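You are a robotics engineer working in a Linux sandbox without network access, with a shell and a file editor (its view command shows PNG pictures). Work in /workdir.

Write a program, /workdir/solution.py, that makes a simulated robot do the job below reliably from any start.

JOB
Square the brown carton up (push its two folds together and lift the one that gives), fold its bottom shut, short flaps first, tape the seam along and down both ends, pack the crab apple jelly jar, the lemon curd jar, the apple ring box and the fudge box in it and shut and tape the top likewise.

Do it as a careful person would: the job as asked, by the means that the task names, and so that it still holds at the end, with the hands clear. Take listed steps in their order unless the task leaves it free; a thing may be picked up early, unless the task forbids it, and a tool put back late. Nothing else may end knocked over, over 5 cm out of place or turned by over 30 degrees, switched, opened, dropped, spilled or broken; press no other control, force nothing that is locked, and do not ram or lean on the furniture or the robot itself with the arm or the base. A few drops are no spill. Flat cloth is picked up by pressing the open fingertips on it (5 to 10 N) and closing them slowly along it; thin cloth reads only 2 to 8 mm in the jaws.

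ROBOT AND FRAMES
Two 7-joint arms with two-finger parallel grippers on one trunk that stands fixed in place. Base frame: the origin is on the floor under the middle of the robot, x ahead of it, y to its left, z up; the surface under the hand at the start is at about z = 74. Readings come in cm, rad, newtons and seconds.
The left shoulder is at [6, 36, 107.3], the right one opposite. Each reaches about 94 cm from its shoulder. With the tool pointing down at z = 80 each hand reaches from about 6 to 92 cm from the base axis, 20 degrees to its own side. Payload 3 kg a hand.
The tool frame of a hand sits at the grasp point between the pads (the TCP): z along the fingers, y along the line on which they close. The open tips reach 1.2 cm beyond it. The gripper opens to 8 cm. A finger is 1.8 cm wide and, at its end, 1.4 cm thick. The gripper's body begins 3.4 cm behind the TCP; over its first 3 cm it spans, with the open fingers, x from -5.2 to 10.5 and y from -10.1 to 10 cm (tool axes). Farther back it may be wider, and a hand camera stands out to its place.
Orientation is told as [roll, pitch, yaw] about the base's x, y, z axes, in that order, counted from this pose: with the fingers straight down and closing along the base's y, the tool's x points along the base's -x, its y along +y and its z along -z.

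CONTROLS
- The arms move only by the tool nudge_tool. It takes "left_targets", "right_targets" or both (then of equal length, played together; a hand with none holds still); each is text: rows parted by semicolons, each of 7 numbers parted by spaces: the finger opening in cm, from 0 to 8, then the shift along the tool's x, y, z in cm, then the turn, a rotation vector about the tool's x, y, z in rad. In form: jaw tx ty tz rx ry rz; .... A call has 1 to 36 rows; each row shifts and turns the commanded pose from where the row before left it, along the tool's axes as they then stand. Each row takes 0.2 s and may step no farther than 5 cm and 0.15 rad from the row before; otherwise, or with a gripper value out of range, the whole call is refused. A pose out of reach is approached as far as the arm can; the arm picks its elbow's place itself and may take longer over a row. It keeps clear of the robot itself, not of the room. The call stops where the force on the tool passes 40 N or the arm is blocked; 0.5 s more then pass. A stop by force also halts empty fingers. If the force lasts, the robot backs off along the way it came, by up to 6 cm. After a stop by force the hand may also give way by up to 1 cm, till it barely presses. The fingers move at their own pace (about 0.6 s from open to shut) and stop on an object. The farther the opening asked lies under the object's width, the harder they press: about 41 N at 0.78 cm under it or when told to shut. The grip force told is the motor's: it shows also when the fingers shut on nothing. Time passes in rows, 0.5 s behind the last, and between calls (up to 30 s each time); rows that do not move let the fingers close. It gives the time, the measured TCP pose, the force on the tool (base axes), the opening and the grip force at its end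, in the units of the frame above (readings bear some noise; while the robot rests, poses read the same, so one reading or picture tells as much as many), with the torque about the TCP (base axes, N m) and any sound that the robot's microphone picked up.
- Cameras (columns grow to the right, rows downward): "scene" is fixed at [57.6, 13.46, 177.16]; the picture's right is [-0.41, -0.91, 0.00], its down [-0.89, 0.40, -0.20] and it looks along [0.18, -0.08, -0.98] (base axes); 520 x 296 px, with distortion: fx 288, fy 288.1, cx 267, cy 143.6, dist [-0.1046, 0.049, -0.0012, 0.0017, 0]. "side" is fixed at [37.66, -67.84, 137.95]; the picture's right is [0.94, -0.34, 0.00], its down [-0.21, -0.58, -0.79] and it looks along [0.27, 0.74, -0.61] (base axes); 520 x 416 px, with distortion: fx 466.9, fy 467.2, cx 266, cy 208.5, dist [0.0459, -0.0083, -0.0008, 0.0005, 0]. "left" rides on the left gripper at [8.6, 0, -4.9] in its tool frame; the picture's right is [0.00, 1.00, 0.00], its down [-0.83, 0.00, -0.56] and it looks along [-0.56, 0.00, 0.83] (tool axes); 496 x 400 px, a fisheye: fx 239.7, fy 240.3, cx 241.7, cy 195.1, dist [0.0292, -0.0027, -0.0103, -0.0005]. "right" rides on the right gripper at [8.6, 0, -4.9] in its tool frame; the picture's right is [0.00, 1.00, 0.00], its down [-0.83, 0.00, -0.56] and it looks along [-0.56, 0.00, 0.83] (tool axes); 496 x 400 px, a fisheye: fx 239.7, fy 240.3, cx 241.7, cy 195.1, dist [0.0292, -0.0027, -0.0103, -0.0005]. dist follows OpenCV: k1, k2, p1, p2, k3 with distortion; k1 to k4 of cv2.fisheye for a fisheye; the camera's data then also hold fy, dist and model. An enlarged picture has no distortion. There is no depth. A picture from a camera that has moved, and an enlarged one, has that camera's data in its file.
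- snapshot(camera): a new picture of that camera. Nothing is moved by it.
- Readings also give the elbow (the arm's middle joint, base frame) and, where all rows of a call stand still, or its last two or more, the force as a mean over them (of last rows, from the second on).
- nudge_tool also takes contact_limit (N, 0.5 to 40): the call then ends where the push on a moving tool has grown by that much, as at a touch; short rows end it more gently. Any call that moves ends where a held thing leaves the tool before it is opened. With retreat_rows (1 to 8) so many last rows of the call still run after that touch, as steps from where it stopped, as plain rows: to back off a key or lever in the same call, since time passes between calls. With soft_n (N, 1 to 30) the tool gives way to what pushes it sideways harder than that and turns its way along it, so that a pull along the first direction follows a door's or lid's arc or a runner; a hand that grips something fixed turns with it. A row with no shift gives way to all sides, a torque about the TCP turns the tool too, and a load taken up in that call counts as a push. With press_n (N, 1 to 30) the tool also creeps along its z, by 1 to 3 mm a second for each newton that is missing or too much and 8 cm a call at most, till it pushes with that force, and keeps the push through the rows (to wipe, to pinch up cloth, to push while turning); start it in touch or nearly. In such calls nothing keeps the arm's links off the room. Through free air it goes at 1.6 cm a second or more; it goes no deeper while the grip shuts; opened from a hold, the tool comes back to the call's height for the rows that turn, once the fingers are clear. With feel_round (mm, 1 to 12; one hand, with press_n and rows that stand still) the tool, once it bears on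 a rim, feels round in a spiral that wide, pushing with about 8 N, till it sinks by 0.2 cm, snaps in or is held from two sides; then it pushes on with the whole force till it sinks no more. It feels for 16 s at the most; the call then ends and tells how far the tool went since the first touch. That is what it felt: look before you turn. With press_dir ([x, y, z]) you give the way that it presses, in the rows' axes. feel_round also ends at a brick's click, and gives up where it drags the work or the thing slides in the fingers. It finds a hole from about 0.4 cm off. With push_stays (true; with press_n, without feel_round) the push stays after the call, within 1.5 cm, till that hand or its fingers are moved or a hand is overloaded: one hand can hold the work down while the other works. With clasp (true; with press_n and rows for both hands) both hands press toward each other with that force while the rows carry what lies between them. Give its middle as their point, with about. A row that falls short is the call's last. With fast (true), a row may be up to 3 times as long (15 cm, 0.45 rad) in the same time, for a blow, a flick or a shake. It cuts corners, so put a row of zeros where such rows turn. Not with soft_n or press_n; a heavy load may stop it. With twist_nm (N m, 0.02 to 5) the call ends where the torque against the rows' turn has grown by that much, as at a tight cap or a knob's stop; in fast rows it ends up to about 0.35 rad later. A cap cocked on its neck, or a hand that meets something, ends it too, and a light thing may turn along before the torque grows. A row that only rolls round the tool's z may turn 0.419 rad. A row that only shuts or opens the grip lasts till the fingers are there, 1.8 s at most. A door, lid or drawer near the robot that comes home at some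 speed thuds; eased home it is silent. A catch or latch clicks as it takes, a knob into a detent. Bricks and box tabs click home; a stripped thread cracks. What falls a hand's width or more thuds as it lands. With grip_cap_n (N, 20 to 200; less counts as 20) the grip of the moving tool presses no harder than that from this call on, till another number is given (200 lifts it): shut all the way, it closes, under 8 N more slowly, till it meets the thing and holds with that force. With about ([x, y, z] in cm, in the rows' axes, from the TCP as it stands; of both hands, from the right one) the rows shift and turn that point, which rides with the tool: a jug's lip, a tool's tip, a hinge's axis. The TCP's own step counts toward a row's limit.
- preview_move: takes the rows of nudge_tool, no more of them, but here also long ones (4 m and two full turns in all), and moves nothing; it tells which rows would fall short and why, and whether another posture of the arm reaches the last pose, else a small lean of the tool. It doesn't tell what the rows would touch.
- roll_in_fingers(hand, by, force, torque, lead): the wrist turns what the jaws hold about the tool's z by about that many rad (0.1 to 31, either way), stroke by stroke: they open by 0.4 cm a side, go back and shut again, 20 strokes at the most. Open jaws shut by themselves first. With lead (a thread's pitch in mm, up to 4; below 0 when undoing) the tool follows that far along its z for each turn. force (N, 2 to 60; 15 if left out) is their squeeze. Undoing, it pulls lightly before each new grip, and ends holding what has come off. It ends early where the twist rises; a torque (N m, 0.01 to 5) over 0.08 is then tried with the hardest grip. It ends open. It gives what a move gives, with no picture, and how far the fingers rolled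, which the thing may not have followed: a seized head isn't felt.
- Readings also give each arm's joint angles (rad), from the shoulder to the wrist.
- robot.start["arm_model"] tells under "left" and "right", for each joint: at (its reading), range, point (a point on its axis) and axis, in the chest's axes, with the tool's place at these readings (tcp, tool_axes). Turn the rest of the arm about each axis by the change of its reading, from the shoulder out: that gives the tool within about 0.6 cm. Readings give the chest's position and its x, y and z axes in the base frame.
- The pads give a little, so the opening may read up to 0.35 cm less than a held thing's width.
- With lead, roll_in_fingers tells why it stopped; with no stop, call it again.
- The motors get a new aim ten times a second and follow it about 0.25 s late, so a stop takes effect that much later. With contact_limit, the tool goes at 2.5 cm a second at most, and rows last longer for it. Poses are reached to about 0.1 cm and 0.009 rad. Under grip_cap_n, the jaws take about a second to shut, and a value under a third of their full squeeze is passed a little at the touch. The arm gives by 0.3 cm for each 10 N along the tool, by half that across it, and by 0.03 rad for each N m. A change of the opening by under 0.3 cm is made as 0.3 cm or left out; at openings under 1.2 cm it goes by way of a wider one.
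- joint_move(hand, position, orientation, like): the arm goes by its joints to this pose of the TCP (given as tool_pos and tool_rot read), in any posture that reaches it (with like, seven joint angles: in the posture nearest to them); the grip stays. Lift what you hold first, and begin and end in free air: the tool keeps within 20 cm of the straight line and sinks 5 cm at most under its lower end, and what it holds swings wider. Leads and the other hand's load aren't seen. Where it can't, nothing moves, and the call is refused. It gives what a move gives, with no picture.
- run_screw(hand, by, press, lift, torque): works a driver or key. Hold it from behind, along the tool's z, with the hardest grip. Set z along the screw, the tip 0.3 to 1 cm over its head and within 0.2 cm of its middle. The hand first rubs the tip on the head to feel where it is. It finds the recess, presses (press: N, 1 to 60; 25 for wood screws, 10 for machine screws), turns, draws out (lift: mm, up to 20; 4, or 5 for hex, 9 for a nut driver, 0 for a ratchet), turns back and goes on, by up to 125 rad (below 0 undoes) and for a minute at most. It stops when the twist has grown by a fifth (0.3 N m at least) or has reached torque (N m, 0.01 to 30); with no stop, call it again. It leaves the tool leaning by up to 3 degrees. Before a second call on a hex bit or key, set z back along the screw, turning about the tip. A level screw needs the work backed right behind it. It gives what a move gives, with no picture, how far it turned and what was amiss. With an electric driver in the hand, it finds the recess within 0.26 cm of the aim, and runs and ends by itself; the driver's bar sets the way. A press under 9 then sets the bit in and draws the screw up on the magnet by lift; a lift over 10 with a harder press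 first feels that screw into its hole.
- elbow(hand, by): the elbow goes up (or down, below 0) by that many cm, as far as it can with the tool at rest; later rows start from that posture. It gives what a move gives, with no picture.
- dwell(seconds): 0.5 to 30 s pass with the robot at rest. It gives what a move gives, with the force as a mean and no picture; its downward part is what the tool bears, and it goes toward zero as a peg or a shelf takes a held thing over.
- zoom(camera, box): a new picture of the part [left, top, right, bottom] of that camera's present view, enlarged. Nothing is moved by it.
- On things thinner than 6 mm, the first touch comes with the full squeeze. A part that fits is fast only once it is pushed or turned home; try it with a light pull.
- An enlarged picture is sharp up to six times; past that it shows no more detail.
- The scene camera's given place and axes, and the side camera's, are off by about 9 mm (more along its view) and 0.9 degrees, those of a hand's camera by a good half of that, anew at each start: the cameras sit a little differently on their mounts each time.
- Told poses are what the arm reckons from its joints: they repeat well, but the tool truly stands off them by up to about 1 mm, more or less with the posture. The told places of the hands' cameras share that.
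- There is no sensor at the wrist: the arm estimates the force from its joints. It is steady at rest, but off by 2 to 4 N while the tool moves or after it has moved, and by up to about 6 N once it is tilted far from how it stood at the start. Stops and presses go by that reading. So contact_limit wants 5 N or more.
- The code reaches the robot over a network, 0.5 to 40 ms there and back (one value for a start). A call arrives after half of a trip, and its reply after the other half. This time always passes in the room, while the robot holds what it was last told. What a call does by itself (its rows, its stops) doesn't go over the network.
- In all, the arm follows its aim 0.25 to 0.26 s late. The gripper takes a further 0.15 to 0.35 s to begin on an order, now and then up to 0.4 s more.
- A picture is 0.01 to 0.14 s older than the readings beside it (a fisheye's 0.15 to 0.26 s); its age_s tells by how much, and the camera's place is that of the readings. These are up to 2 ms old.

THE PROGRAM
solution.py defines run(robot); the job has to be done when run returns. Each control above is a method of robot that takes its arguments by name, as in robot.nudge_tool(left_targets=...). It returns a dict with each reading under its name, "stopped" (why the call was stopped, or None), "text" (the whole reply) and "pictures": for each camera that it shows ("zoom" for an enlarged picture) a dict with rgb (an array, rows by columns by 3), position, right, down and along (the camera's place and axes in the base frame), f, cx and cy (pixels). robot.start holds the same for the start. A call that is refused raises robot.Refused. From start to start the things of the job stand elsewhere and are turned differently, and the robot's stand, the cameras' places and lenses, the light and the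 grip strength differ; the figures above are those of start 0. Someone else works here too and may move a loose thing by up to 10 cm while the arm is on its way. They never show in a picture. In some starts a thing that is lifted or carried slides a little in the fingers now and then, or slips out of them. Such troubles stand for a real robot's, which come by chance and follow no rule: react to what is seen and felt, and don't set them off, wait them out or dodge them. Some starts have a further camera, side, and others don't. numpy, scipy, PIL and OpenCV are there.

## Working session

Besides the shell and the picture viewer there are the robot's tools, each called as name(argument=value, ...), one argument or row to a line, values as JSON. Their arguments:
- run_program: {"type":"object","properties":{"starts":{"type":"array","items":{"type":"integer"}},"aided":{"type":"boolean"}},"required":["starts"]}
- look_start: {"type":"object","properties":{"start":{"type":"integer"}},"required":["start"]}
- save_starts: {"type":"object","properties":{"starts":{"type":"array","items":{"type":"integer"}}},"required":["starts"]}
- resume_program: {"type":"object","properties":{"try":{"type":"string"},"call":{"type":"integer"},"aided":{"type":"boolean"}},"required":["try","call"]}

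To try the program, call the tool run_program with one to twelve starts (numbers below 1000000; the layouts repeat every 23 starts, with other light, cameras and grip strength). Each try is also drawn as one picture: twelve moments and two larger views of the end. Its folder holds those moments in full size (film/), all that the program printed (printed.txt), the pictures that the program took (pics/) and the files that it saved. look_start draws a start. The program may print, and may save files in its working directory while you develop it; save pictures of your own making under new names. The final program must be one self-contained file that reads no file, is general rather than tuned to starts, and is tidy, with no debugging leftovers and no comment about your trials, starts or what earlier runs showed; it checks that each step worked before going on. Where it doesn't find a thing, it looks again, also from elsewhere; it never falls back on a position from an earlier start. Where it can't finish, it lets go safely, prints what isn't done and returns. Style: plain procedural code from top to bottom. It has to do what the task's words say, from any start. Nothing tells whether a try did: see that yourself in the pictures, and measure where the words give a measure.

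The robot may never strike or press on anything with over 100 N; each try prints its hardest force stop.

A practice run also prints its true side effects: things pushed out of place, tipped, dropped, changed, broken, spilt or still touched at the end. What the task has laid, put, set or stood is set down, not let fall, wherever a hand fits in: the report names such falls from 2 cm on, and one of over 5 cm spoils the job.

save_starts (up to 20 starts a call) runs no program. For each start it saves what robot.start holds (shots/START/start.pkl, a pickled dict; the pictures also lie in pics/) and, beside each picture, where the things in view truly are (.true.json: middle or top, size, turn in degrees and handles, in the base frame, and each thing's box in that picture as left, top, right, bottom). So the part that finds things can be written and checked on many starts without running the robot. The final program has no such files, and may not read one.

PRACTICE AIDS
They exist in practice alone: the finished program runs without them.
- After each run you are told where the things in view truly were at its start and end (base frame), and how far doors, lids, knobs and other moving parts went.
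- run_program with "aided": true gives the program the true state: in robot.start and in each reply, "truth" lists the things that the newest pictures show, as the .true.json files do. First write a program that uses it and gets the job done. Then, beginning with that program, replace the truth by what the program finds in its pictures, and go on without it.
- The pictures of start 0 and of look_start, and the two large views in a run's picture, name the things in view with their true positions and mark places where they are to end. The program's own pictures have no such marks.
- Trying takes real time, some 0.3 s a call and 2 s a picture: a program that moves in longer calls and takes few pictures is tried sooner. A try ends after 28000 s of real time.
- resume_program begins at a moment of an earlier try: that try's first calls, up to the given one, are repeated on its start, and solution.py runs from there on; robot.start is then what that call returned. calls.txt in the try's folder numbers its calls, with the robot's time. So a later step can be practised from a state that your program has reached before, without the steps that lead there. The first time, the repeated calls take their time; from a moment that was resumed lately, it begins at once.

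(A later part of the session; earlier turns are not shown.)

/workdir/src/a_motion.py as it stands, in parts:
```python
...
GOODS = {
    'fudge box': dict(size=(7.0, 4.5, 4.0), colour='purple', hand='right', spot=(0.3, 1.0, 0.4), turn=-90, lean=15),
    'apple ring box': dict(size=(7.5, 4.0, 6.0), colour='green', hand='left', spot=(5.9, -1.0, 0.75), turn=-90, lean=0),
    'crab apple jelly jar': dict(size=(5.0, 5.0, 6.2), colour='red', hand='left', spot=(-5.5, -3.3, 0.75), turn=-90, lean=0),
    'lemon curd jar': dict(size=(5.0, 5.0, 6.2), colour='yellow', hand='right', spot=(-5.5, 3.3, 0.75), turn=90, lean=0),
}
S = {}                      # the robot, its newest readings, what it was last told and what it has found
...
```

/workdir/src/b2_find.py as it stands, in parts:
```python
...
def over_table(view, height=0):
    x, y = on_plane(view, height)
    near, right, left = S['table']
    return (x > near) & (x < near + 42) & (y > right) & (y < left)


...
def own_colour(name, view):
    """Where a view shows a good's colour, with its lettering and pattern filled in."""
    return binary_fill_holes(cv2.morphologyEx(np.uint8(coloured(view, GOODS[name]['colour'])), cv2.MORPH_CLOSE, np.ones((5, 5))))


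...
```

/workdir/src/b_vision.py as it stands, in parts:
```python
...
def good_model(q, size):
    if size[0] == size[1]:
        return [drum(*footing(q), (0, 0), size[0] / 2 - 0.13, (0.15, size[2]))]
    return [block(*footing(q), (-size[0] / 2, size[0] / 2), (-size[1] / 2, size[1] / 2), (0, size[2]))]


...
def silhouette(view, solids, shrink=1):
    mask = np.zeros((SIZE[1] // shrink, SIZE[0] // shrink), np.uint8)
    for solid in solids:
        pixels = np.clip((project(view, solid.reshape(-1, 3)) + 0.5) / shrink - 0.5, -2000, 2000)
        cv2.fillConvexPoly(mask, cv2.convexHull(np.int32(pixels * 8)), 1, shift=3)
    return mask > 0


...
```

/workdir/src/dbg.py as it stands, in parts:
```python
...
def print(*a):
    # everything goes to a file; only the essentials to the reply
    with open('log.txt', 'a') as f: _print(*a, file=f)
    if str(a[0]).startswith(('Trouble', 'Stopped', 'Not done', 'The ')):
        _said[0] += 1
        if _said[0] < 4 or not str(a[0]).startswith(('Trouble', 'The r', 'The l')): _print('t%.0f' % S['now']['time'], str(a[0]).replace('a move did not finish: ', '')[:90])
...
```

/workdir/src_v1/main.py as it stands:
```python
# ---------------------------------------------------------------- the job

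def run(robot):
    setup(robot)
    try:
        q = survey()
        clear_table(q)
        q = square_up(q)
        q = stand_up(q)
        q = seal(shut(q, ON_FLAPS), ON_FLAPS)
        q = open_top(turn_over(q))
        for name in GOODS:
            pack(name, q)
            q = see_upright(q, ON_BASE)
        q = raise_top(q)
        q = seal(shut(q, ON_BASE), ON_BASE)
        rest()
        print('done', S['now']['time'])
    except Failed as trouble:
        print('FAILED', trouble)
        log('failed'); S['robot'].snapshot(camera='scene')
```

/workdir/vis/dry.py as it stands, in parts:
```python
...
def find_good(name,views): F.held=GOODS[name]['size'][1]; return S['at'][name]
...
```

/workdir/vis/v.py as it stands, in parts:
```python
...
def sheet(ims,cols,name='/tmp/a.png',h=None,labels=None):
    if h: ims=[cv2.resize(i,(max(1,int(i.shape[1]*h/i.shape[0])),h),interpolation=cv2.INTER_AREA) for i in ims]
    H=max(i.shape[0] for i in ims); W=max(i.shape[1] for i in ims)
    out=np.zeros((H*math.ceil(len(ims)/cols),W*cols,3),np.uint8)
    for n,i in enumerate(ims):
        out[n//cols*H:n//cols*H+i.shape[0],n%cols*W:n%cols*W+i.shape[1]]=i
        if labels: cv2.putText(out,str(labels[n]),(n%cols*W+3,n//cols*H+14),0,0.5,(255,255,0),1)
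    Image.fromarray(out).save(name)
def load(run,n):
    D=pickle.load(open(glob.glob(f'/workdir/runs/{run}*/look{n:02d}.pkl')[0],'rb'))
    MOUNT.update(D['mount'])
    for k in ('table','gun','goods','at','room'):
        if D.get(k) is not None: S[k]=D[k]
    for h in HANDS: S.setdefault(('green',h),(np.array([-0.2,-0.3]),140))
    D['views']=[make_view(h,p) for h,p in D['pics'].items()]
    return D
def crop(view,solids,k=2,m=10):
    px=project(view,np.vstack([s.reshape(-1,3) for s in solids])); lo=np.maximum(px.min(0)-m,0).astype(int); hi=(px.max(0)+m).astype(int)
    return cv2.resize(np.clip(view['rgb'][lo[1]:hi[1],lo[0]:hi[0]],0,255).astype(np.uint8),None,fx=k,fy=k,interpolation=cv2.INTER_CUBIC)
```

```bash
cd /workdir; sed -n 330,650p src/c_steps.py; cat src/main.py src/dbg.py
```

```text
def short_flap_pose(place, hinge, side, angle, radius, off=0.0):
    """The outside of one open finger on a short flap, so far from its hinge; the hand stays between the long flaps."""
    end = [*place[:2], place[2] + 90 - side * 90]
    r = rot(heading(end[2]), -25) @ down(end[2] + 95 + side * 5)
    a = LONG / 2 - radius * sin(angle) + (CARD + off) * cos(angle)
    z = hinge - STEP + radius * cos(angle) + (CARD + off) * sin(angle)
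    return at(end, a, -2.0, z) - r @ [-FINGER, np.interp(angle, [90, 100], [5.4, 4.0]), TIP], r


def fold_shorts(q, hinge, most):
    def hands(side, angle):
        return short_flap_pose(q, hinge, side, angle, np.interp(angle, [60, 100], [6.0, 4.3]))

    start = min(q[4], q[6])
    rest()
    travel({h: short_flap_pose(q, hinge, SIDE[h], start, 6.0, 2.0) for h in HANDS}, hinge + FLAP + 5, jaw=8)
    both(hands, np.linspace(start, most, 30), step=0.7)
    wait(12)
    log('shorts down')
    both(hands, np.arange(most, 50, -8), step=1.0)
    follow({h: [shifted(h, 2 * SIDE[h] * heading(q[2]) + 3 * UP), shifted(h, 3 * SIDE[h] * heading(q[2]) + 9 * UP)] for h in HANDS})


def long_flap_tool(place, side, lean):
    return rot(heading(place[2]), -side * lean) @ down(place[2] - side * 90)


def on_long_edge(place, hinge, side, angle, off, along):
    """The ends of the leaning fingers on a long flap's free edge, which folds it without tipping the carton."""
    r = long_flap_tool(place, side, np.interp(angle, [10, 40], [25, 35]))
    edge = at(place, along, side * (SHORT / 2 - FLAP * sin(angle) + CARD * cos(angle)), hinge + FLAP * cos(angle) + CARD * sin(angle))
    return edge + 0.2 * r[:, 0] - (TIP + off) * r[:, 2], r


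def on_long_face(place, hinge, side, angle, radius, off, along, lean=35):
    r = long_flap_tool(place, side, lean)
    normal = side * heading(place[2] + 90) * cos(angle) + UP * sin(angle)
    spot = at(place, along, side * (SHORT / 2 - radius * sin(angle)), hinge + radius * cos(angle))
    return spot + (CARD + off + FINGER * abs(r[:, 0] @ normal)) * normal - TIP * r[:, 2], r


def fold_long(hand, q, hinge):
    side = SIDE[hand]
    start, along = min(q[6 - side], 40), 2.0 if side > 0 else 0.0
    travel({hand: on_long_edge(q, hinge, side, start, 2.0, along)}, hinge + FLAP + 5, jaw=4)
    go(hand, *[on_long_edge(q, hinge, side, angle, -0.1, along) for angle in np.arange(start, 43, 2)],
       *[on_long_face(q, hinge, side, angle, np.interp(angle, [50, 90], [6.3, 4.2]), np.interp(angle, [60, 90], [0, -0.55]), along)
         for angle in range(50, 91, 4)], step=0.6)


def fold_longs(q, hinge):
    """One hand holds both short flaps down until the first long flap lies on them."""
    def hold(z):
        r = rot(heading(q[2]), 12) @ down(q[2] + 90)
        return at(q, 0, -3.1, hinge + z + FINGER * sin(12)) - TIP * r[:, 2], r

    rest()
    travel({'right': hold(5.5)}, hinge + FLAP + 5, jaw=8)
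    go('right', hold(-0.15), step=0.6)
    log('held')
    fold_long('left', q, hinge)
    log('left long')
    go('right', hold(2), hold(9), step=1.5)
    fold_long('right', q, hinge)
    wait(10)
    log('right long')
    follow({h: [shifted(h, 7 * UP)] for h in HANDS}, step=1.0)


def shut(q, hinge):
    """Fold the upper flaps in, the short ones first. They spring back part of the way until they are taped."""
    for _ in tries('the flaps do not stay folded', 6):
        if min(q[4], q[6]) < 45:
            attempt(fold_shorts, q, hinge, 120 if hinge == ON_FLAPS else 108)
            q = see_again(hinge, with_flaps(q, shorts=60), q)
        else:
            attempt(fold_longs, q, hinge)
            q = see_again(hinge, with_flaps(q, 88, 45), q)
            if min(q[5], q[7]) > 28 and min(q[4], q[6]) > 78:
                return q


def flap_root(place, hinge, long, side):
    """The middle of a flap's hinge, and the yaw in which the flap opens."""
    yaw = place[2] + (90 if long else 0) + (0 if side > 0 else 180)
    return at([*place[:2], yaw], (SHORT if long else LONG) / 2, 0, hinge if long else hinge - STEP), yaw


def inside_flap(place, long, side, angle, off=0.0):
    """A fingertip on the inner face of a flap that is opened outward by an angle."""
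    root, yaw = flap_root(place, ON_BASE, long, side)
    out = heading(yaw)
    r = rot(np.cross(UP, out), np.interp(angle, [10, 70], [20, 0] if long else [0, -15] if side > 0 else [20, -15])) @ down(yaw + 180)
    normal = UP * sin(angle) - out * cos(angle)
    return root + 5.5 * (out * sin(angle) + UP * cos(angle)) + (off + FINGER * abs(r[:, 0] @ normal)) * normal - TIP * r[:, 2], r


def splay(q, long):
    def hands(side, angle):
        return inside_flap(q, long, side, angle)

    travel({h: inside_flap(q, long, SIDE[h], 0, 1.2) for h in HANDS}, ON_BASE + FLAP + 4, jaw=4)
    both(hands, np.arange(0, 126, 5), step=0.8)
    wait(3)
    both(hands, np.arange(125, 50, -10), step=1.2)
    follow({h: [shifted(h, 7 * UP)] for h in HANDS})


def outside_flap(place, long, side, angle, off=0.0):
    """The side of the shut fingers against the edge of a flap that hangs outward, or their tip on its outer face."""
    root, yaw = flap_root(place, ON_BASE, long, side)
    out, along = heading(yaw), heading(yaw + 90)
    lean = np.interp(angle, [-35, 25], [0, 35 if long else 12])
    swing = np.interp(angle, [-50, -10], [15, 0]) * np.sign(along @ (root - shoulder('left' if side > 0 else 'right')))
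    r = rot(along, lean) @ rot(out, swing) @ down(yaw + 180)
    radial, normal = UP * cos(angle) - out * sin(angle), UP * sin(angle) + out * cos(angle)
    sunk = r[:, 2] if angle + lean < 0 else -radial
    return root + FLAP * radial + CARD * normal + 1.7 * sunk + (FINGER + off) * r[:, 0] - TIP * r[:, 2], r


def raise_flaps(q, long):
    def hands(side, angle):
        return outside_flap(q, long, side, angle)

    start, most = min(q[4 + long], q[6 + long]), 14 if long else 12
    travel({h: outside_flap(q, long, SIDE[h], start, 1.2) for h in HANDS}, ON_BASE + FLAP + 4, jaw=0)
    both(hands, np.linspace(start, most, 21), step=0.8)
    both(hands, np.linspace(most, -25, 5), step=1.2)
    follow({h: [shifted(h, 5 * UP)] for h in HANDS})


def open_top(q):
    """Bend the top flaps far out, since the hands are wider than the carton."""
    for _ in tries('the top flaps do not stay open'):
        for long in (0, 1):
            if max(q[4 + long], q[6 + long]) > -55:
                attempt(splay, q, long)
        q = see_again(ON_BASE, with_flaps(q, -71, -71), q)
        if max(q[4:]) < -55:
            return q


def raise_top(q):
    for _ in tries('the top flaps do not stay up'):
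        for long in (0, 1):
            if min(q[4 + long], q[6 + long]) < -22:
                attempt(raise_flaps, q, long)
        q = see_again(ON_BASE, with_flaps(q, -11, -11), q)
        if min(q[4:]) > -22:
            return q


# ---------------------------------------------------------------- the tape

GUN_IN_HAND = np.array([[cos(GUN_TILT), 0, sin(GUN_TILT)], [0, -1, 0], [sin(GUN_TILT), 0, -cos(GUN_TILT)]])
EDGE = 1.1                  # the carton's top edges are as good as rounded by so much
STRAIGHT, BOW = LONG / 2 + CARD - EDGE, (ROLLER + EDGE) * math.pi / 2     # the roller's way to an edge, and round it
TAIL = 5.3                  # how far the tape goes down the ends
GAP_PER_TWIST = 0.035       # each degree by which the handle twists in the grip parts the fingers by so much

# The handle's lean along that way. The roller is drawn over the near edge and led over the far one: pushed end-on, it jams.
LEANS = ((-14.5, -12.5, -11.2, -9.75, 2.5, 8.3, 10.6, 12.0, 13.4), (-16, -8, 12, 38, 38, -20, -20, 20, 58))
PUSHES = ((2.5, 6.0, 9.6, 10.4, 12.6, 13.6), (11, 9, 9, 4, 4, 16))


def gun_grip(place, lift):
    return at(place, GRIP_AT[0], 0, GUN_AXIS + GRIP_AT[2] + lift), rot(UP, place[2]) @ GUN_IN_HAND.T


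def see_gun():
    """Look at the gun from close by."""
    for _ in tries('the tape gun is not where it was seen', 5):
        travel({'left': gun_grip(S['at'][GUN], 20)}, 26, jaw=6)
        place = locate(GUN, look('left'))
        if math.dist(gun_grip(place, 20)[0], pose('left')[0]) < 3:
            return place


def take_gun(place):
    """Grip the handle. The gun's home is where it is first taken, whether or not it slips out later."""
    go('left', gun_grip(place, 6))
    approach({'left': [gun_grip(place, 0)]})
    go('left', jaw=0, grip_cap_n=200)
    if abs(gap('left') - HANDLE) > 0.25:
        go('left', jaw=6)
        raise Failed('the handle is not between the fingers')
    S['put_back']['left'] = gun_grip(S.setdefault('gun home', place), 0)
    S['roller'], S['gun gap'] = ROLLER_AT - GRIP_AT, gap('left')


def return_gun(hinge):
    for _ in tries('the tape gun cannot be put back', 6):
        if holds('left') and attempt(put_back, 'left', hinge + 12):
            S['at'][GUN] = S['gun home']
        rest('right')
        if not holds('left'):
            place = see_gun()
            if near(place, S.get('gun home', place), 2.5, 12):
                return S.pop('gun home', None)
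            attempt(take_gun, place)


def gun_pose(place, roller, lean, push):
    """The hand's pose with the roller at a point and the handle leaning ahead, set off so that the roller pushes with a force."""
    ahead = heading(place[2])
    x, y = -UP * cos(lean) - ahead * sin(lean), UP * sin(lean) - ahead * cos(lean)
    gun = np.column_stack([x, y, np.cross(x, y)])
    arm, r = gun @ S['roller'], gun @ GUN_IN_HAND.T
    give = 0.025 * push + 0.015 * r[:, 2] * (r[:, 2] @ push) + 0.0003 * np.cross(np.cross(arm, push), arm)
    return roller - arm + give, r


def on_seam(place, hinge, s, push, off=0.0, lean=None):
    """The gun with its roller s cm along the seam from the middle, round the edges and down the ends."""
    bend = np.clip((abs(s) - STRAIGHT) / BOW, 0, 1) * 90
    normal = np.sign(s) * heading(place[2]) * sin(bend) + UP * cos(bend)
    inside = at(place, np.clip(s, -STRAIGHT, STRAIGHT), 0, hinge + CARD - 0.05 - EDGE - max(0.0, abs(s) - STRAIGHT - BOW))
    return gun_pose(place, inside + (EDGE + ROLLER + off) * normal, lean or np.interp(s, *LEANS), -push * normal)


def touch_down(q, hinge, s, lean):
    """Lower the roller until it bears on the flaps, which tells how far it stands out of the hand."""
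    go('left', on_seam(q, hinge, s, 0, 1.0, lean), step=1.0)
    bear_down('left', [on_seam(q, hinge, s, 0, off, lean) for off in np.arange(0.2, -1.5, -0.2)], 6)
    p, r = pose('left')
    roller = p + r @ GUN_IN_HAND @ S['roller']
    S['roller'] = S['roller'] + [(roller[2] - (TABLE + hinge + CARD - 0.05 + ROLLER)) / cos(lean), 0, 0]
    log('touch %s' % S['roller'])


def hold_down(q, hinge):
    """The right hand holds both long flaps down at the near end."""
    def holder(z):
        r = rot(heading(q[2] + 90), -20) @ down(q[2])
        return at(q, -8.5, 0, hinge + z) - r @ [FINGER, 0, TIP], r

    travel({'right': holder(8)}, hinge + FLAP + 4, jaw=8)
    go('right', holder(1.5), step=0.6)
    go('right', jaw=4.5)
    go('right', holder(0.05), step=0.5)
    log('holder')


def tack(q, hinge):
    """A short piece of tape in the far half keeps the long flaps down, which frees the hand that holds them."""
    touch_down(q, hinge, 3, 20)
    go('left', *[on_seam(q, hinge, s, 12, lean=np.interp(s, [3, 5], [20, 35])) for s in np.arange(3.5, 7.6, 0.5)], turn=0.05)
    log('tack')
    go('left', shifted('left', 13 * UP), step=1.5)
    go('right', shifted('right', 2 * UP), shifted('right', 8 * UP), step=2)
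    log('let go')


def lay_strip(q, hinge):
    """One strip up the near end, along the seam and down the far end, while the other hand steadies the carton."""
    def steady(off):
        return on_long_face(q, hinge, -1, 90, 1.8, off, -2.0, lean=38)

    def roll(first, last):
        way = np.linspace(first, last, round((last - first) * 2.5) + 1)[1:]
        S['heard'] = ''
        go('left', *[on_seam(q, hinge, s, np.interp(s, *PUSHES)) for s in way], turn=0.05)
        return 'snap' not in S['heard']

    end = STRAIGHT + BOW - EDGE + TAIL
    travel({'right': steady(2)}, hinge + 8, jaw=8)
    bear_down('right', [steady(off) for off in np.arange(-0.4, -1.5, -0.2)], 9)
    log('steady')
    go('left', *[on_seam(q, hinge, s, 0, off, LEANS[1][0]) for s, off in ((-9, 5), (-12, 3), (-end, 2))], step=3, turn=0.1)
    go('left', on_seam(q, hinge, -end, 11), step=0.4)
    glog('near wall', q, hinge)
    roll(-end, 1.2 - end)
    whole = roll(1.2 - end, 12.0)
    glog('corner', q, hinge)
    twist = np.clip((gap('left') - S['gun gap']) / GAP_PER_TWIST, 0, 5)
    S['roller'] = rot(UP, -twist) @ S['roller']
    whole &= roll(12.0, end - 2.2)
    roll(end - 2.2, end)
    glog('far %.1f' % twist, q, hinge)
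    go('left', on_seam(q, hinge, end, 6, lean=40), turn=0.04)
    glog('cut', q, hinge)
    S['whole'] = whole
    go('left', shifted('left', 3 * heading(q[2])), shifted('left', 3 * heading(q[2]) + 20 * UP), step=2)
    go('right', steady(5), step=2)


def tape(q, hinge):
    rest('left', swing=0.1)
    rest('right')
    take_gun(see_gun())
    loose = min(q[5], q[7]) < 86
    if loose:
        hold_down(q, hinge)
    go('left', shifted('left', 3 * UP), step=1.0)
    travel({'left': on_seam(q, hinge, 3, 0, 4, 20)}, hinge + 12, step=3.5, turn=0.12)
    if loose:
        tack(q, hinge)
    lay_strip(q, hinge)


def seal(q, hinge):
    S['whole'] = False
    for _ in tries('the tape does not run along the seam and down both ends', 6):
        if not near(q, station('work'), 2.5, 8):
            attempt(drag, q, station('work'), hinge + 0.45, 9)
            q = see_again(hinge, [*station('work'), *q[3:]], q)
        attempt(tape, q, hinge)
        return_gun(hinge)
        rest('left')
        q = see_again(hinge, with_flaps(q, 90, 90), q)
        if S['whole'] and min(q[4:]) > 80 and is_taped(S['views'], q, hinge):
            return q
        if min(q[5], q[7]) < 28:
            q = shut(q, hinge)


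# ---------------------------------------------------------------- the job

def run(robot):
    setup(robot)
    to_do = ['square the carton up', 'fold its bottom shut', 'tape its bottom', *('pack the ' + name for name in GOODS),
             'fold its top shut', 'tape its top']
    try:
        q = survey()
        clear_table(q)
        q = square_up(q)
        to_do.pop(0)
        q = shut(stand_up(q), ON_FLAPS)
        to_do.pop(0)
        q = seal(q, ON_FLAPS)
        to_do.pop(0)
        q = open_top(turn_over(q))
        for name in GOODS:
            q = pack(name, q)
            to_do.pop(0)
        q = shut(raise_top(q), ON_BASE)
        to_do.pop(0)
        seal(q, ON_BASE)
        to_do.pop(0)
    except Failed as trouble:
        print('Stopped: %s.' % trouble)
        back_off()
        for hand in HANDS:
            attempt(put_back, hand)
    attempt(rest)
    print('Not done: %s.' % ', '.join(to_do) if to_do else 'The carton is packed and taped.')
# ---- development only
import pickle, time as _time
from PIL import Image
TRUE = {}
_print = print
def print(*a):
    # everything goes to a file; only the essentials to the reply
    with open('log.txt', 'a') as f: _print(*a, file=f)
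    if str(a[0]).startswith(('Trouble', 'Stopped', 'Not done', 'The ')):
        _said[0] += 1
        if _said[0] < 4 or not str(a[0]).startswith(('Trouble', 'The r', 'The l')): _print('t%.0f' % S['now']['time'], str(a[0]).replace('a move did not finish: ', '')[:90])
def _note_truth(r):
    return {t['name'].replace('brown carton ', ''): t for t in r.get('truth', [])}
_n = [0]
_look = look
def look(*hands):
    real = S['robot']; R = {}
    class Spy:
        Refused = real.Refused
        def dwell(s, **k): return real.dwell(**k)
        def snapshot(s, camera): R[camera] = real.snapshot(camera=camera); return R[camera]
    S['robot'] = Spy()
    try: views = _look(*hands)
    finally: S['robot'] = real
    TRUE.clear()
    for r in R.values(): TRUE.update(_note_truth(r))
    _n[0] += 1
    S['dump'] = dict(pics={h: dict(r['pictures'][h]) for h, r in R.items()}, truth=TRUE, poses={h: pose(h) for h in HANDS}, time=S['now']['time'],
                     mount={h: m.copy() for h, m in MOUNT.items()}, table=S.get('table'), at=S['at'], room=S.get('room'))
    dump()
    return views
def dump(**more):
    S['dump'].update(more); pickle.dump(S['dump'], open('look%02d.pkl' % _n[0], 'wb'))
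_said = [0]
_call = call
_new = ['']
def call(control, **k):
    r = _call(control, **k); _new[0] += ' '.join(l for l in r['text'].split('\n') if 'heard' in l).replace('heard: ', ' ')
    import sys
    f, names = sys._getframe(1), []
    while f and f.f_code.co_name != 'run': names.append(f.f_code.co_name); f = f.f_back
    with open('joints.txt', 'a') as j:
        _print('t%.0f' % r['time'], '<'.join([n for n in names if n not in ('follow', 'go', 'both', 'attempt')][:3]), *['%s %s p%s F%s g%.2f/%.0f' % (h[0], np.round(r[h + '_joint angles'], 2).tolist(), np.round(pose(h)[0], 1).tolist(), np.int32(force(h)).tolist(), gap(h), r[h + '_grip_force']) for h in HANDS], file=j)
    if r['stopped']: print('  stopped t%.0f' % r['time'], r['stopped'])
    return r
def heard():
    h = _new[0]; _new[0] = ''
    return h
def log(tag):
    print(tag, 't%.0f' % S['now']['time'], *['%s F%s d%s g%.2f' % (h[0], np.round(force(h)).astype(int).tolist(), np.round(pose(h)[0] - S['cmd'][h][0], 2).tolist(), gap(h)) for h in HANDS], heard())
def true_lying(T):
    if 'back wall' in T and ('left wall' in T or 'right wall' in T):
        w = T.get('left wall') or T['right wall']
        yaw = 90 + wrap(bearing(T['back wall']['axis']), 180)
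        th = 180 - T['back wall']['now']
        c = np.array(T['back wall']['centre']) + SHORT / 2 * cos(th) * heading(yaw)
        return np.array([c[0], c[1], yaw, th])
def true_upright(T, guess, hinge):
    e = 'bottom' if hinge > 12 else 'top'
    N = ['%s %s flap' % (k, e) for k in ('left', 'right', 'front', 'back')]
    if not all(n in T for n in N[2:]): return None
    f, b = T[N[2]], T[N[3]]
    c = (np.array(f['pivot']) + b['pivot']) / 2
    yaw = guess[2] + wrap(bearing(f['axis']) - guess[2], 180)
    d = np.array(f['pivot']) - c
    q = np.array([c[0], c[1], yaw, wrap(bearing(d) - yaw - 90, 180), *guess[4:]], float)
    for n in N:
        if n in T:
            k = int(round((bearing(np.array(T[n]['pivot']) - c) - yaw) / 90)) % 4
            q[4 + k] = T[n]['now']
    return q
_see, _locate, _calibrate, _find_carton, _is_packed = see, locate, calibrate, find_carton, is_packed
def _compare(tag, q, t, extra='', **more):
    dump(kind=tag, true=t, found=q, **more)
    print('look %d t%.0f' % (_n[0], S['now']['time']), tag, np.round(q, 1).tolist(), 'err', None if t is None else np.round(q - t, 1).tolist(), extra, heard())
_merits = []
def find_carton(*a):
    q, m = _find_carton(*a); _merits.append(round(float(m), 2)); return q, m
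def see(*guesses):
    _merits.clear()
    try: q, hinge = _see(*guesses)
    except Failed: print('merits', _merits); raise
    _compare('upright' if hinge else 'lying', q, true_upright(TRUE, q, hinge) if hinge else true_lying(TRUE), str(_merits), guess=guesses[0][0], hinge=hinge)
    return q, hinge
def locate(name, views):
    q = _locate(name, views); g = TRUE.get('red tape gun' if name == GUN else name)
    t = g and (np.array([*g['handles'][0][:2], g['yaw']]) if name == GUN else np.array([*g['centre'][:2], q[2] + wrap(g['yaw'] - q[2], 180) * ('box' in name)]))
    _compare('gun' if name == GUN else name, q, t, 'tilt %s' % g['tilt'] if g and g.get('tilt') else ''); return q
def calibrate(views):
    q, found = _calibrate(views)
    print('mount', [np.round(m, 2).tolist() for m in MOUNT.values()], 'merit %.2f' % found, 'table', np.array(S['table']))
    _compare('flat', q, true_lying(TRUE)); return q, found


def restore(run, n):
    import glob
    D = pickle.load(open(glob.glob('/workdir/runs/%s*/look%02d.pkl' % (run, n))[0], 'rb'))
    MOUNT.update(D['mount']); S.update({k: D[k] for k in ('table', 'at', 'room')})
    S['jaw'] = {h: 0.0 if S['now'][h + '_grip_force'] > 10 else min(8.0, round(gap(h), 1)) for h in HANDS}
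    for h in HANDS: S.setdefault(('green', h), (np.array([-0.2, -0.3]), 140))
    return D
def gun_state(q=None, hinge=0):
    g = _note_truth(S['robot'].snapshot(camera='left')).get('red tape gun')
    if not g: return ''
    p, r = pose('left'); G = r @ GUN_IN_HAND
    H = G.T @ (np.array(g['handles'][0]) - p) + GRIP_AT; C = G.T @ (np.array(g['centre']) - p) + GRIP_AT
    d = C - H
    twist, tilt = bearing(d) - 10.8, math.degrees(math.asin(d[2] / np.linalg.norm(d)))
    out = 'H%s twist %.1f tilt %.1f' % (np.round(H, 1).tolist(), twist, tilt)
    if q is not None:
        R = rot(UP, twist) @ rot([0, 1, 0], -tilt)
        w = p + G @ (C + R @ (ROLLER_AT - [9.39, 1.79, 0]) - GRIP_AT) - at(q, 0, 0, hinge)
        out += ' roller %.2f %.2f %.2f' % (w @ heading(q[2]), w @ heading(q[2] + 90), w[2])
    return out
def glog(tag, q, hinge):
    f = force('left')
    (p, r), (pc, rc) = pose('left'), S['cmd']['left']
    w = Rot.from_matrix(r @ rc.T).as_rotvec() / 0.0003; B = np.array([heading(q[2]), heading(q[2] + 90), UP])
    print(tag, 'F', np.round(B @ f).astype(int).tolist(), 'd', np.round(B @ (p - pc), 2).tolist(), 'M', np.round(B @ w).astype(int).tolist(), 'g%.2f' % gap('left'), gun_state(q, hinge) if GUN_STATE else '', heard())
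GUN_STATE = False
```

```bash
cd /workdir; for s in 121 125; do echo == $s; cut -c1-170 runs/069_start$s/log.txt | head -50; done; cat vis/v.py
```

```text
== 121
mount [[-0.27, 0.16, -0.55, -0.14, -0.19, 0.16], [0.11, -0.59, -0.56, -0.03, 0.25, 0.26]] merit 0.57 table [ 54. -58.  77.]
look 3 t12 flat [74.1, 9.4, 96.5, 2.0] err [0.1, -0.1, -0.4, 0.0]  
look 3 t12 gun [76.7, 47.2, 9.7] err None  
look 3 t12 fudge box [72.8, -14.9, 92.9] err [-0.0, 0.0, 0.9]  
look 3 t12 apple ring box [65.4, 38.0, 84.8] err [0.1, 0.0, 0.8]  
Stopped: the crab apple jelly jar is not to be found.
Not done: square the carton up, fold its bottom shut, tape its bottom, pack the fudge box, pack the apple ring box, pack the crab apple jelly jar, pack the lemon curd jar
== 125
mount [[-0.06, -0.07, 0.18, 0.32, 0.19, 0.16], [-0.32, -0.29, -0.48, 0.16, 0.41, 0.3]] merit 0.58 table [ 58. -66.  68.]
look 3 t11 flat [69.0, -6.3, 103.2, 2.0] err [0.1, 0.0, -0.2, 0.0]  
look 3 t11 gun [76.4, 38.8, -2.8] err [0.0, 0.0, 1.2]  
look 3 t11 fudge box [79.3, -31.5, 110.0] err [0.1, -0.0, -2.0]  
look 3 t11 apple ring box [91.9, 23.2, 93.0] err [0.0, 0.3, -1.0]  
look 3 t11 crab apple jelly jar [64.1, 31.8, 0.0] err [-0.1, 0.1, 0.0]  
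look 3 t11 lemon curd jar [60.3, -32.0, -0.0] err [-0.1, 0.0, 0.0]  
park lemon curd jar [ 65. -50.   0.] 1.3
look 4 t23 lemon curd jar [60.3, -31.9, -0.0] err [-0.1, 0.1, 0.0]  
picked lemon curd jar t29 l F[-1, 0, -2] d[0.03, -0.02, -0.03] g8.00 r F[1, 0, -2] d[-0.03, 0.03, 0.04] g4.93 
put lemon curd jar None [0.05 0.01 0.2 ] t36 l F[0, 1, -1] d[0.01, -0.03, -0.01] g8.00 r F[1, 1, 0] d[0.05, 0.01, 0.1] g4.93 
park fudge box [ 69. -62.   0.] 0.5
look 5 t44 fudge box [79.2, -31.5, -67.5] err [-0.0, -0.0, 0.5]  
picked fudge box t50 l F[-1, 0, -3] d[0.0, -0.03, -0.02] g8.00 r F[2, -1, -1] d[-0.02, 0.07, 0.06] g4.35 
  stopped t52 stopped in row 4 (right hand): the held thing left the tool; the commanded pose is now the measured one
Trouble: a move did not finish: stopped in row 4 (right hand): the held thing left the tool; the commanded pose is now the measured one
look 6 t62 fudge box [79.2, -31.7, 112.6] err [0.0, -0.0, -0.4]  
picked fudge box t69 l F[-3, 1, -3] d[-0.03, 0.03, -0.02] g8.00 r F[1, 0, 1] d[0.04, 0.03, 0.05] g4.35 
put fudge box None [0.12 0.01 0.2 ] t78 l F[-2, 2, -2] d[-0.03, 0.03, -0.02] g8.00 r F[2, 0, 1] d[0.12, 0.01, 0.1] g4.35 
park apple ring box [67. 47.  0.] 1.2
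look 7 t84 apple ring box [91.9, 23.0, 94.3] err [0.0, 0.1, 0.3]  
picked apple ring box t91 l F[-2, 0, -4] d[-0.02, 0.04, 0.02] g4.38 r F[3, 0, 3] d[0.06, 0.0, 0.07] g5.47 
  stopped t92 stopped in row 3 (left hand): the held thing left the tool; the commanded pose is now the measured one
Trouble: a move did not finish: stopped in row 3 (left hand): the held thing left the tool; the commanded pose is now the measured one
look 8 t103 apple ring box [96.4, 24.2, 68.2] err [0.1, 0.1, 0.2]  
look 9 t110 apple ring box [96.1, 24.0, 68.1] err [-0.2, -0.1, 0.1]  
Trouble: a move did not finish: left hand out of reach, approached as far as the arm can: row 3 (row 3: the arm is stretched; short by 1.0 cm and 0.0 rad)
look 10 t122 apple ring box [96.1, 23.9, 68.1] err [-0.2, -0.2, 0.1]  
Trouble: a move did not finish: left hand out of reach, approached as far as the arm can: row 3 (row 3: the arm is stretched; short by 1.0 cm and 0.0 rad)
look 11 t134 apple ring box [96.1, 23.9, 68.1] err [-0.2, -0.2, 0.1]  
Trouble: a move did not finish: left hand out of reach, approached as far as the arm can: row 3 (row 3: the arm is stretched; short by 1.0 cm and 0.0 rad)
look 12 t146 apple ring box [96.1, 23.9, 68.0] err [-0.2, -0.2, -0.0]  
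Trouble: a move did not finish: left hand out of reach, approached as far as the arm can: row 3 (row 3: the arm is stretched; short by 1.0 cm and 0.0 rad)
Stopped: the apple ring box cannot be moved out of the way.
Not done: square the carton up, fold its bottom shut, tape its bottom, pack the fudge box, pack the apple ring box, pack the crab apple jelly jar, pack the lemon curd jar
import sys, pickle, json, glob, time
src=''.join(open('/workdir/src/'+f).read() for f in ('a_motion.py','b_vision.py'))
import os
for f in ('b2_find.py','c_steps.py'):
    if os.path.exists('/workdir/src/'+f): src+=open('/workdir/src/'+f).read()
exec(compile(src,'sol','exec'))
from PIL import Image
np.set_printoptions(precision=2,suppress=True,linewidth=170)
def shot(s):
    st=pickle.load(open(f'/workdir/shots/{s}/start.pkl','rb'))
    T={}
    for f in glob.glob(f'/workdir/shots/{s}/pics/*.true.json'):
        for t in json.load(open(f))['things']: T[t['name'].replace('brown carton ','')]=t
    for h in HANDS: MOUNT[h][:]=0
    return [make_view(h,st['pictures'][h]) for h in HANDS],T
def flat_truth(T):
    if 'back wall' in T and 'left wall' in T:
        b,l=np.array(T['back wall']['centre']),np.array(T['left wall']['centre'])
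        yaw=bearing(l-b); return np.array([*((b+l)/2-1.5*heading(yaw))[:2],yaw,2.0])
def draw(view,solids,k=2,crop=True,col=(0,255,255)):
    im=cv2.resize(np.clip(view['rgb'],0,255).astype(np.uint8),None,fx=k,fy=k,interpolation=cv2.INTER_CUBIC)
    if not solids: return im
    c=np.vstack([s.reshape(-1,3) for s in solids]); a,b,t=edge_points(view,solids)
    px=(project(view,c[a]*(1-t)+c[b]*t)+0.5)*k-0.5
    for p in px: cv2.circle(im,tuple(np.int32(p*8)),5,col,-1,cv2.LINE_AA,3)
    if crop and len(px):
        lo=np.maximum(px.min(0)-25,0).astype(int); hi=(px.max(0)+25).astype(int); im=im[lo[1]:hi[1],lo[0]:hi[0]]
    return im
def sheet(ims,cols,name='/tmp/a.png',h=None,labels=None):
    if h: ims=[cv2.resize(i,(max(1,int(i.shape[1]*h/i.shape[0])),h),interpolation=cv2.INTER_AREA) for i in ims]
    H=max(i.shape[0] for i in ims); W=max(i.shape[1] for i in ims)
    out=np.zeros((H*math.ceil(len(ims)/cols),W*cols,3),np.uint8)
    for n,i in enumerate(ims):
        out[n//cols*H:n//cols*H+i.shape[0],n%cols*W:n%cols*W+i.shape[1]]=i
        if labels: cv2.putText(out,str(labels[n]),(n%cols*W+3,n//cols*H+14),0,0.5,(255,255,0),1)
    Image.fromarray(out).save(name)
def load(run,n):
    D=pickle.load(open(glob.glob(f'/workdir/runs/{run}*/look{n:02d}.pkl')[0],'rb'))
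    MOUNT.update(D['mount'])
    for k in ('table','gun','goods','at','room'):
        if D.get(k) is not None: S[k]=D[k]
    for h in HANDS: S.setdefault(('green',h),(np.array([-0.2,-0.3]),140))
    D['views']=[make_view(h,p) for h,p in D['pics'].items()]
    return D
def crop(view,solids,k=2,m=10):
    px=project(view,np.vstack([s.reshape(-1,3) for s in solids])); lo=np.maximum(px.min(0)-m,0).astype(int); hi=(px.max(0)+m).astype(int)
    return cv2.resize(np.clip(view['rgb'][lo[1]:hi[1],lo[0]:hi[0]],0,255).astype(np.uint8),None,fx=k,fy=k,interpolation=cv2.INTER_CUBIC)
```

```bash
cd /workdir; for s in 122 123 124 126 127 128; do echo == $s; grep -E "^(tape|packed|Trouble|park|near wall|corner|far|cut|mount)" runs/069_start$s/log.txt | cut -c1-130; done
```

```text
== 122
mount [[0.17, 0.11, 0.12, 0.07, -0.02, -0.54], [0.2, 0.28, 0.03, -0.28, 0.38, -0.0]] merit 0.63 table [ 53. -73.  63.]
park crab apple jelly jar [60. 48.  0.] 1.2
park apple ring box [78. 51.  0.] 1.2
park fudge box [ 65. -50.   0.] 1.4
park lemon curd jar [ 78. -55.   0.] 1.2
near wall F [-6, -3, -6] d [-0.53, -0.02, -0.09] M [14, 98, -27] g2.20  
corner F [6, 0, 0] d [-0.07, 0.07, -0.02] M [5, -121, -11] g2.20   rip rip, rip, rip rip, rip, rip, rip, rip rip, rip, rip rip
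far 0.0 F [8, -3, 0] d [0.17, 0.11, 0.03] M [4, -133, 4] g2.24   rip rip
cut F [6, 0, -3] d [-0.15, -0.03, 0.05] M [7, -82, -14] g2.24   snap
tape 0.76 [0.22 0.92]
packed fudge box 1.0577964894901404
packed apple ring box 0.9344262295081968
packed crab apple jelly jar 0.4665436086755884
packed lemon curd jar 0.6285108357081317
near wall F [-8, -3, -3] d [-0.48, -0.07, 0.12] M [-12, 123, -24] g2.20   rip, snap, rip
corner F [3, -2, 2] d [-0.08, 0.12, 0.19] M [1, -64, 5] g2.20   snap, rip rip, rip, rip rip, rip, rip, rip, rip rip, rip, rip
far 0.0 F [8, -1, 0] d [0.19, 0.13, 0.02] M [10, -125, 27] g2.27   rip, rip rip, snap, rip
cut F [5, -5, -2] d [-0.05, 0.04, -0.04] M [7, -64, 2] g2.27   snap
tape 0.74 [0.28 0.67]
== 123
mount [[-0.44, 0.11, 0.77, 0.11, -0.61, 0.29], [0.6, 0.12, 0.35, 0.47, 0.33, -0.31]] merit 0.58 table [ 58. -68.  68.]
park crab apple jelly jar [80. 28.  0.] 1.4
park lemon curd jar [ 73. -50.   0.] 1.3
park fudge box [ 68. -62.   0.] 0.6
park apple ring box [76. 56.  0.] 1.2
Trouble: a move did not finish: stopped in row 4 (left hand): the held thing left the tool; the commanded pose is now the measured
near wall F [-2, -3, -6] d [-0.45, 0.04, 0.23] M [-18, 76, -28] g2.19   rip
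corner F [5, -3, -2] d [-0.1, 0.04, 0.21] M [-2, -92, 1] g2.23   rip rip, rip, rip rip, rip, rip, rip rip, rip, rip
far 1.1 F [9, -2, -4] d [0.15, 0.03, 0.07] M [-7, -134, 12] g2.31   rip, rip rip
cut F [8, -3, -5] d [-0.11, -0.04, 0.02] M [-14, -76, -2] g2.31   snap
tape 0.78 [0.21 0.9 ]
packed fudge box 1.057588805166846
packed apple ring box 0.9766310767306668
packed crab apple jelly jar 0.40879176297541503
packed lemon curd jar 0.5792669080314488
near wall F [-3, -3, -6] d [-0.44, 0.03, -0.19] M [-4, 92, -17] g2.21   rip
corner F [8, -3, -5] d [0.01, 0.11, -0.03] M [13, -121, -1] g2.21   snap, rip rip, rip, rip rip, rip, rip, rip, rip rip, rip, rip 
far 0.6 F [11, -3, -2] d [0.25, 0.16, -0.07] M [36, -159, 17] g2.31   rip rip, snap, rip
cut F [8, -3, -6] d [0.05, 0.12, 0.01] M [15, -88, 20] g2.31   rip, snap
tape 0.77 [0.18 0.81]
== 124
mount [[-0.27, -0.22, -0.77, -0.13, 0.3, -0.64], [0.48, 0.52, 0.37, 0.55, 0.08, 0.17]] merit 0.59 table [ 54. -68.  68.]
park apple ring box [61. 57.  0.] 1.2
park lemon curd jar [ 61. -50.   0.] 1.2
park crab apple jelly jar [74. 58.  0.] 1.2
park fudge box [ 68. -62.   0.] 0.6
near wall F [-6, -2, -3] d [-0.43, -0.11, 0.04] M [-9, 113, -16] g2.20  
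corner F [2, -2, -3] d [-0.01, -0.11, -0.21] M [12, -84, 18] g2.20   rip rip, rip, rip rip, rip, rip, rip rip, rip, rip rip
far 0.0 F [7, -2, -3] d [0.12, 0.03, -0.15] M [4, -113, -2] g2.24   rip rip
cut F [2, -2, -4] d [-0.12, -0.16, -0.12] M [1, -44, 3] g2.24   snap
tape 0.74 [0.21 0.91]
packed fudge box 1.054581012208131
packed apple ring box 0.9745889977869112
packed crab apple jelly jar 0.4866322623605794
packed lemon curd jar 0.6042624
Trouble: a move did not finish: stopped in row 10 (left hand): the held thing left the tool; the commanded pose is now the measure
near wall F [-5, -2, -2] d [-0.42, 0.03, -0.04] M [-3, 103, -6] g2.20   rip
corner F [4, -2, 0] d [0.08, 0.2, -0.03] M [14, -88, 13] g2.20   snap, rip rip, rip, rip rip, rip, rip, rip, rip rip, rip, rip rip
far 0.0 F [7, -2, -2] d [0.29, 0.32, -0.19] M [29, -134, 34] g2.28   rip rip, snap, rip
cut F [3, -2, -4] d [-0.04, 0.13, -0.2] M [19, -83, 8] g2.28   rip, snap
tape 0.75 [0.19 0.66]
== 126
mount [[0.11, -0.48, -0.23, -0.06, -0.35, -0.26], [0.66, 0.31, -0.01, 0.44, -0.13, 0.15]] merit 0.54 table [ 58. -78.  57.]
park crab apple jelly jar [65. 44.  0.] 1.1
park lemon curd jar [ 73. -50.   0.] 1.4
park fudge box [ 68. -62.   0.] 1.2
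park apple ring box [80. 44.  0.] 1.2
near wall F [-4, -1, -4] d [-0.41, 0.0, -0.06] M [-2, 87, -22] g2.21  
corner F [3, -1, -2] d [-0.14, -0.09, -0.2] M [32, -80, -14] g2.23   rip rip, rip, rip rip, rip, rip, rip, rip rip, rip, rip
far 0.6 F [7, -2, 0] d [0.06, 0.06, -0.1] M [16, -101, 3] g2.33   rip, rip rip
cut F [2, -2, -1] d [-0.2, -0.13, -0.04] M [12, -59, -5] g2.30   snap
tape 0.77 [0.19 0.9 ]
packed fudge box 1.0756837881711538
Trouble: a move did not finish: stopped in row 4 (left hand): the held thing left the tool; the commanded pose is now the measured
packed apple ring box 0.0
packed apple ring box 0.9910721128055789
packed crab apple jelly jar 0.41989440241365905
packed lemon curd jar 0.5412333099086437
near wall F [-6, -1, -2] d [-0.41, -0.19, 0.11] M [-13, 105, 4] g2.21   rip
corner F [3, -2, 0] d [-0.05, 0.06, -0.06] M [11, -54, 33] g2.26   snap, rip rip, rip, rip, rip rip, rip, rip, rip rip, rip, rip
far 1.4 F [8, -3, -1] d [0.13, 0.12, 0.05] M [-1, -117, 39] g2.38   rip, rip rip, snap, rip
cut F [4, -3, -1] d [-0.0, 0.01, 0.07] M [-12, -41, 31] g2.38   rip, snap
tape 0.78 [0.18 0.86]
== 127
mount [[0.15, 0.07, -0.59, 0.25, -0.44, 0.08], [0.56, 0.36, -0.17, 0.14, -0.07, -0.13]] merit 0.60 table [ 58. -68.  67.]
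park lemon curd jar [ 66. -50.   0.] 1.3
park fudge box [ 69. -62.   0.] 0.5
park crab apple jelly jar [76. 54.  0.] 1.2
park apple ring box [64. 45.  0.] 0.7
near wall F [-5, 0, -5] d [-0.49, 0.0, -0.13] M [3, 99, -23] g2.20  
corner F [2, 1, -4] d [-0.02, 0.03, -0.07] M [18, -103, -6] g2.20   rip rip, rip, rip, rip rip, rip, rip, rip rip, rip, rip rip
far 0.0 F [6, 1, -5] d [0.19, 0.13, -0.06] M [2, -148, 23] g2.20   rip rip
cut F [2, 0, -6] d [-0.05, 0.03, -0.15] M [10, -93, 18] g2.24   snap
tape 0.76 [0.19 0.91]
packed fudge box 1.036395363330425
packed apple ring box 0.9342302894529161
packed crab apple jelly jar 0.4574552683896621
packed lemon curd jar 0.5840242219154904
near wall F [-6, -1, -6] d [-0.42, 0.07, -0.04] M [-13, 119, -18] g2.20   rip
corner F [4, -2, -3] d [-0.04, 0.1, 0.04] M [28, -113, 15] g2.20   snap, rip rip, rip, rip rip, rip, rip, rip rip, rip, rip
far 0.0 F [8, 1, -5] d [0.27, 0.22, -0.05] M [33, -149, 22] g2.24   rip, rip rip, snap, rip
cut F [5, 1, -6] d [0.02, 0.14, -0.19] M [3, -87, 11] g2.24   snap
tape 0.76 [0.15 0.85]
== 128
mount [[-0.24, -0.19, -0.04, 0.25, -0.06, 0.36], [0.52, 0.47, 0.13, 0.36, -0.31, 0.01]] merit 0.60 table [ 54. -58.  78.]
park lemon curd jar [ 64. -50.   0.] 1.2
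park apple ring box [66. 64.  0.] 1.2
Trouble: the apple ring box is not between the fingers
park fudge box [ 74. -48.   0.] -0.8
park crab apple jelly jar [58. 33.  0.] -0.7
near wall F [-4, 0, -4] d [-0.41, -0.15, -0.22] M [16, 95, -8] g2.22  
corner F [2, 0, -4] d [-0.19, -0.14, -0.25] M [11, -54, 0] g2.25   rip rip, rip, rip rip, rip, rip, rip rip, rip, rip
far 1.7 F [6, -1, -4] d [0.06, 0.06, -0.28] M [20, -96, 9] g2.37   rip rip
cut F [6, 2, -3] d [-0.04, -0.0, -0.13] M [15, -48, 11] g2.37   snap
tape 0.78 [0.21 0.92]
packed fudge box 1.041466634661546
packed apple ring box 0.9567138470755635
packed crab apple jelly jar 0.4841774725522975
packed lemon curd jar 0.6064935631682304
near wall F [-4, 0, -4] d [-0.38, 0.07, -0.3] M [13, 72, -21] g2.22   rip
corner F [3, 1, -3] d [-0.24, 0.01, -0.09] M [30, -55, 3] g2.28   snap, rip rip, rip, rip rip, rip, rip, rip rip, rip, rip
far 2.6 F [5, 0, -3] d [0.01, 0.08, -0.1] M [11, -114, -6] g2.46   rip, rip rip, snap, rip
cut F [7, 1, -1] d [-0.07, 0.05, 0.14] M [5, -70, -6] g2.43   snap
tape 0.75 [0.18 0.62]
```

```bash
cd /workdir/vis; cat > t23.py <<'E'
from v import *
D=[load('069_start121',n) for n in (1,2,3)]
load('069_start121',3)
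views=[v for d in D for v in d['views']]
print(S['table'], S['at'])
name='crab apple jelly jar'
print(find_good(name,views), S['shares'])
T={}
for d in D: T.update(d['truth'])
c=T[name]['centre']; print(c)
m=good_model([c[0],c[1],0],GOODS[name]['size'])
ims=[]
for v in views:
    own=own_colour(name,v); ot=over_table(v,3)
    sil=silhouette(v,m)
    print(v['hand'],sil.sum(),(own&sil).sum(),(own&sil&ot).sum())
    if sil.sum()>100:
        ims.append(crop(v,m,3,25))
sheet(ims,4,h=260)
E
python3 t23.py
```

```text
Traceback (most recent call last):
  File "/workdir/vis/t23.py", line 5, in <module>
    print(S['table'], S['at'])
          ~^^^^^^^^^
KeyError: 'table'
```

View /tmp/a.png

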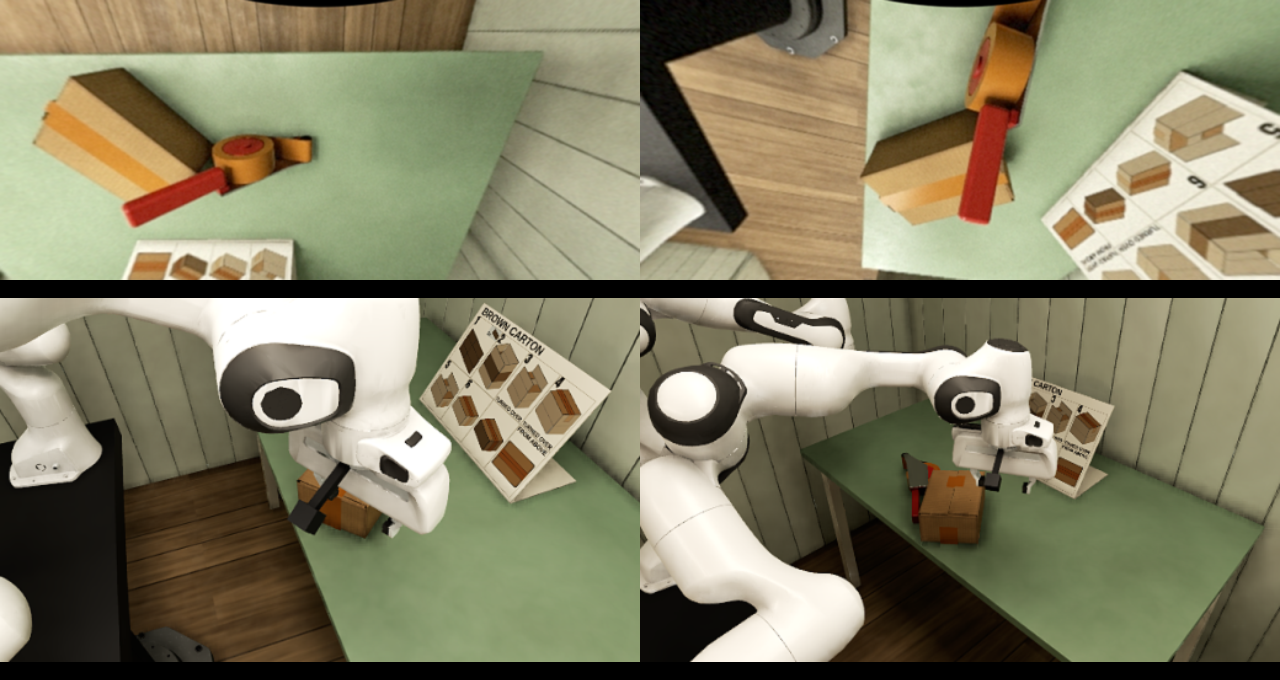

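```bash
cd /workdir/vis; ls ../runs/069_start121/*.pkl; sed -i "s/^load('069_start121',3)/load('069_start121',4); load('069_start121',3); S['table']=(54,-58,77)/" t23.py; python3 t23.py
```

```text
../runs/069_start121/look01.pkl
../runs/069_start121/look02.pkl
../runs/069_start121/look03.pkl
../runs/069_start121/look04.pkl
../runs/069_start121/look05.pkl
../runs/069_start121/look06.pkl
../runs/069_start121/look07.pkl
../runs/069_start121/look08.pkl
../runs/069_start121/look09.pkl
../runs/069_start121/look10.pkl
../runs/069_start121/look11.pkl
../runs/069_start121/look12.pkl
(54, -58, 77) {'tape gun': array([76.74, 47.2 ,  9.69]), 'fudge box': array([ 72.76, -14.88,  92.89]), 'apple ring box': array([65.41, 38.02, 84.81])}
None (np.float64(0.1892498397093396), np.float64(0.027249412267578543))
[53.3, 22.6, 77.1]
left 1956 365 354
right 674 375 229
left 888 543 30
right 1060 476 190
left 3666 1278 752
right 838 354 162
```

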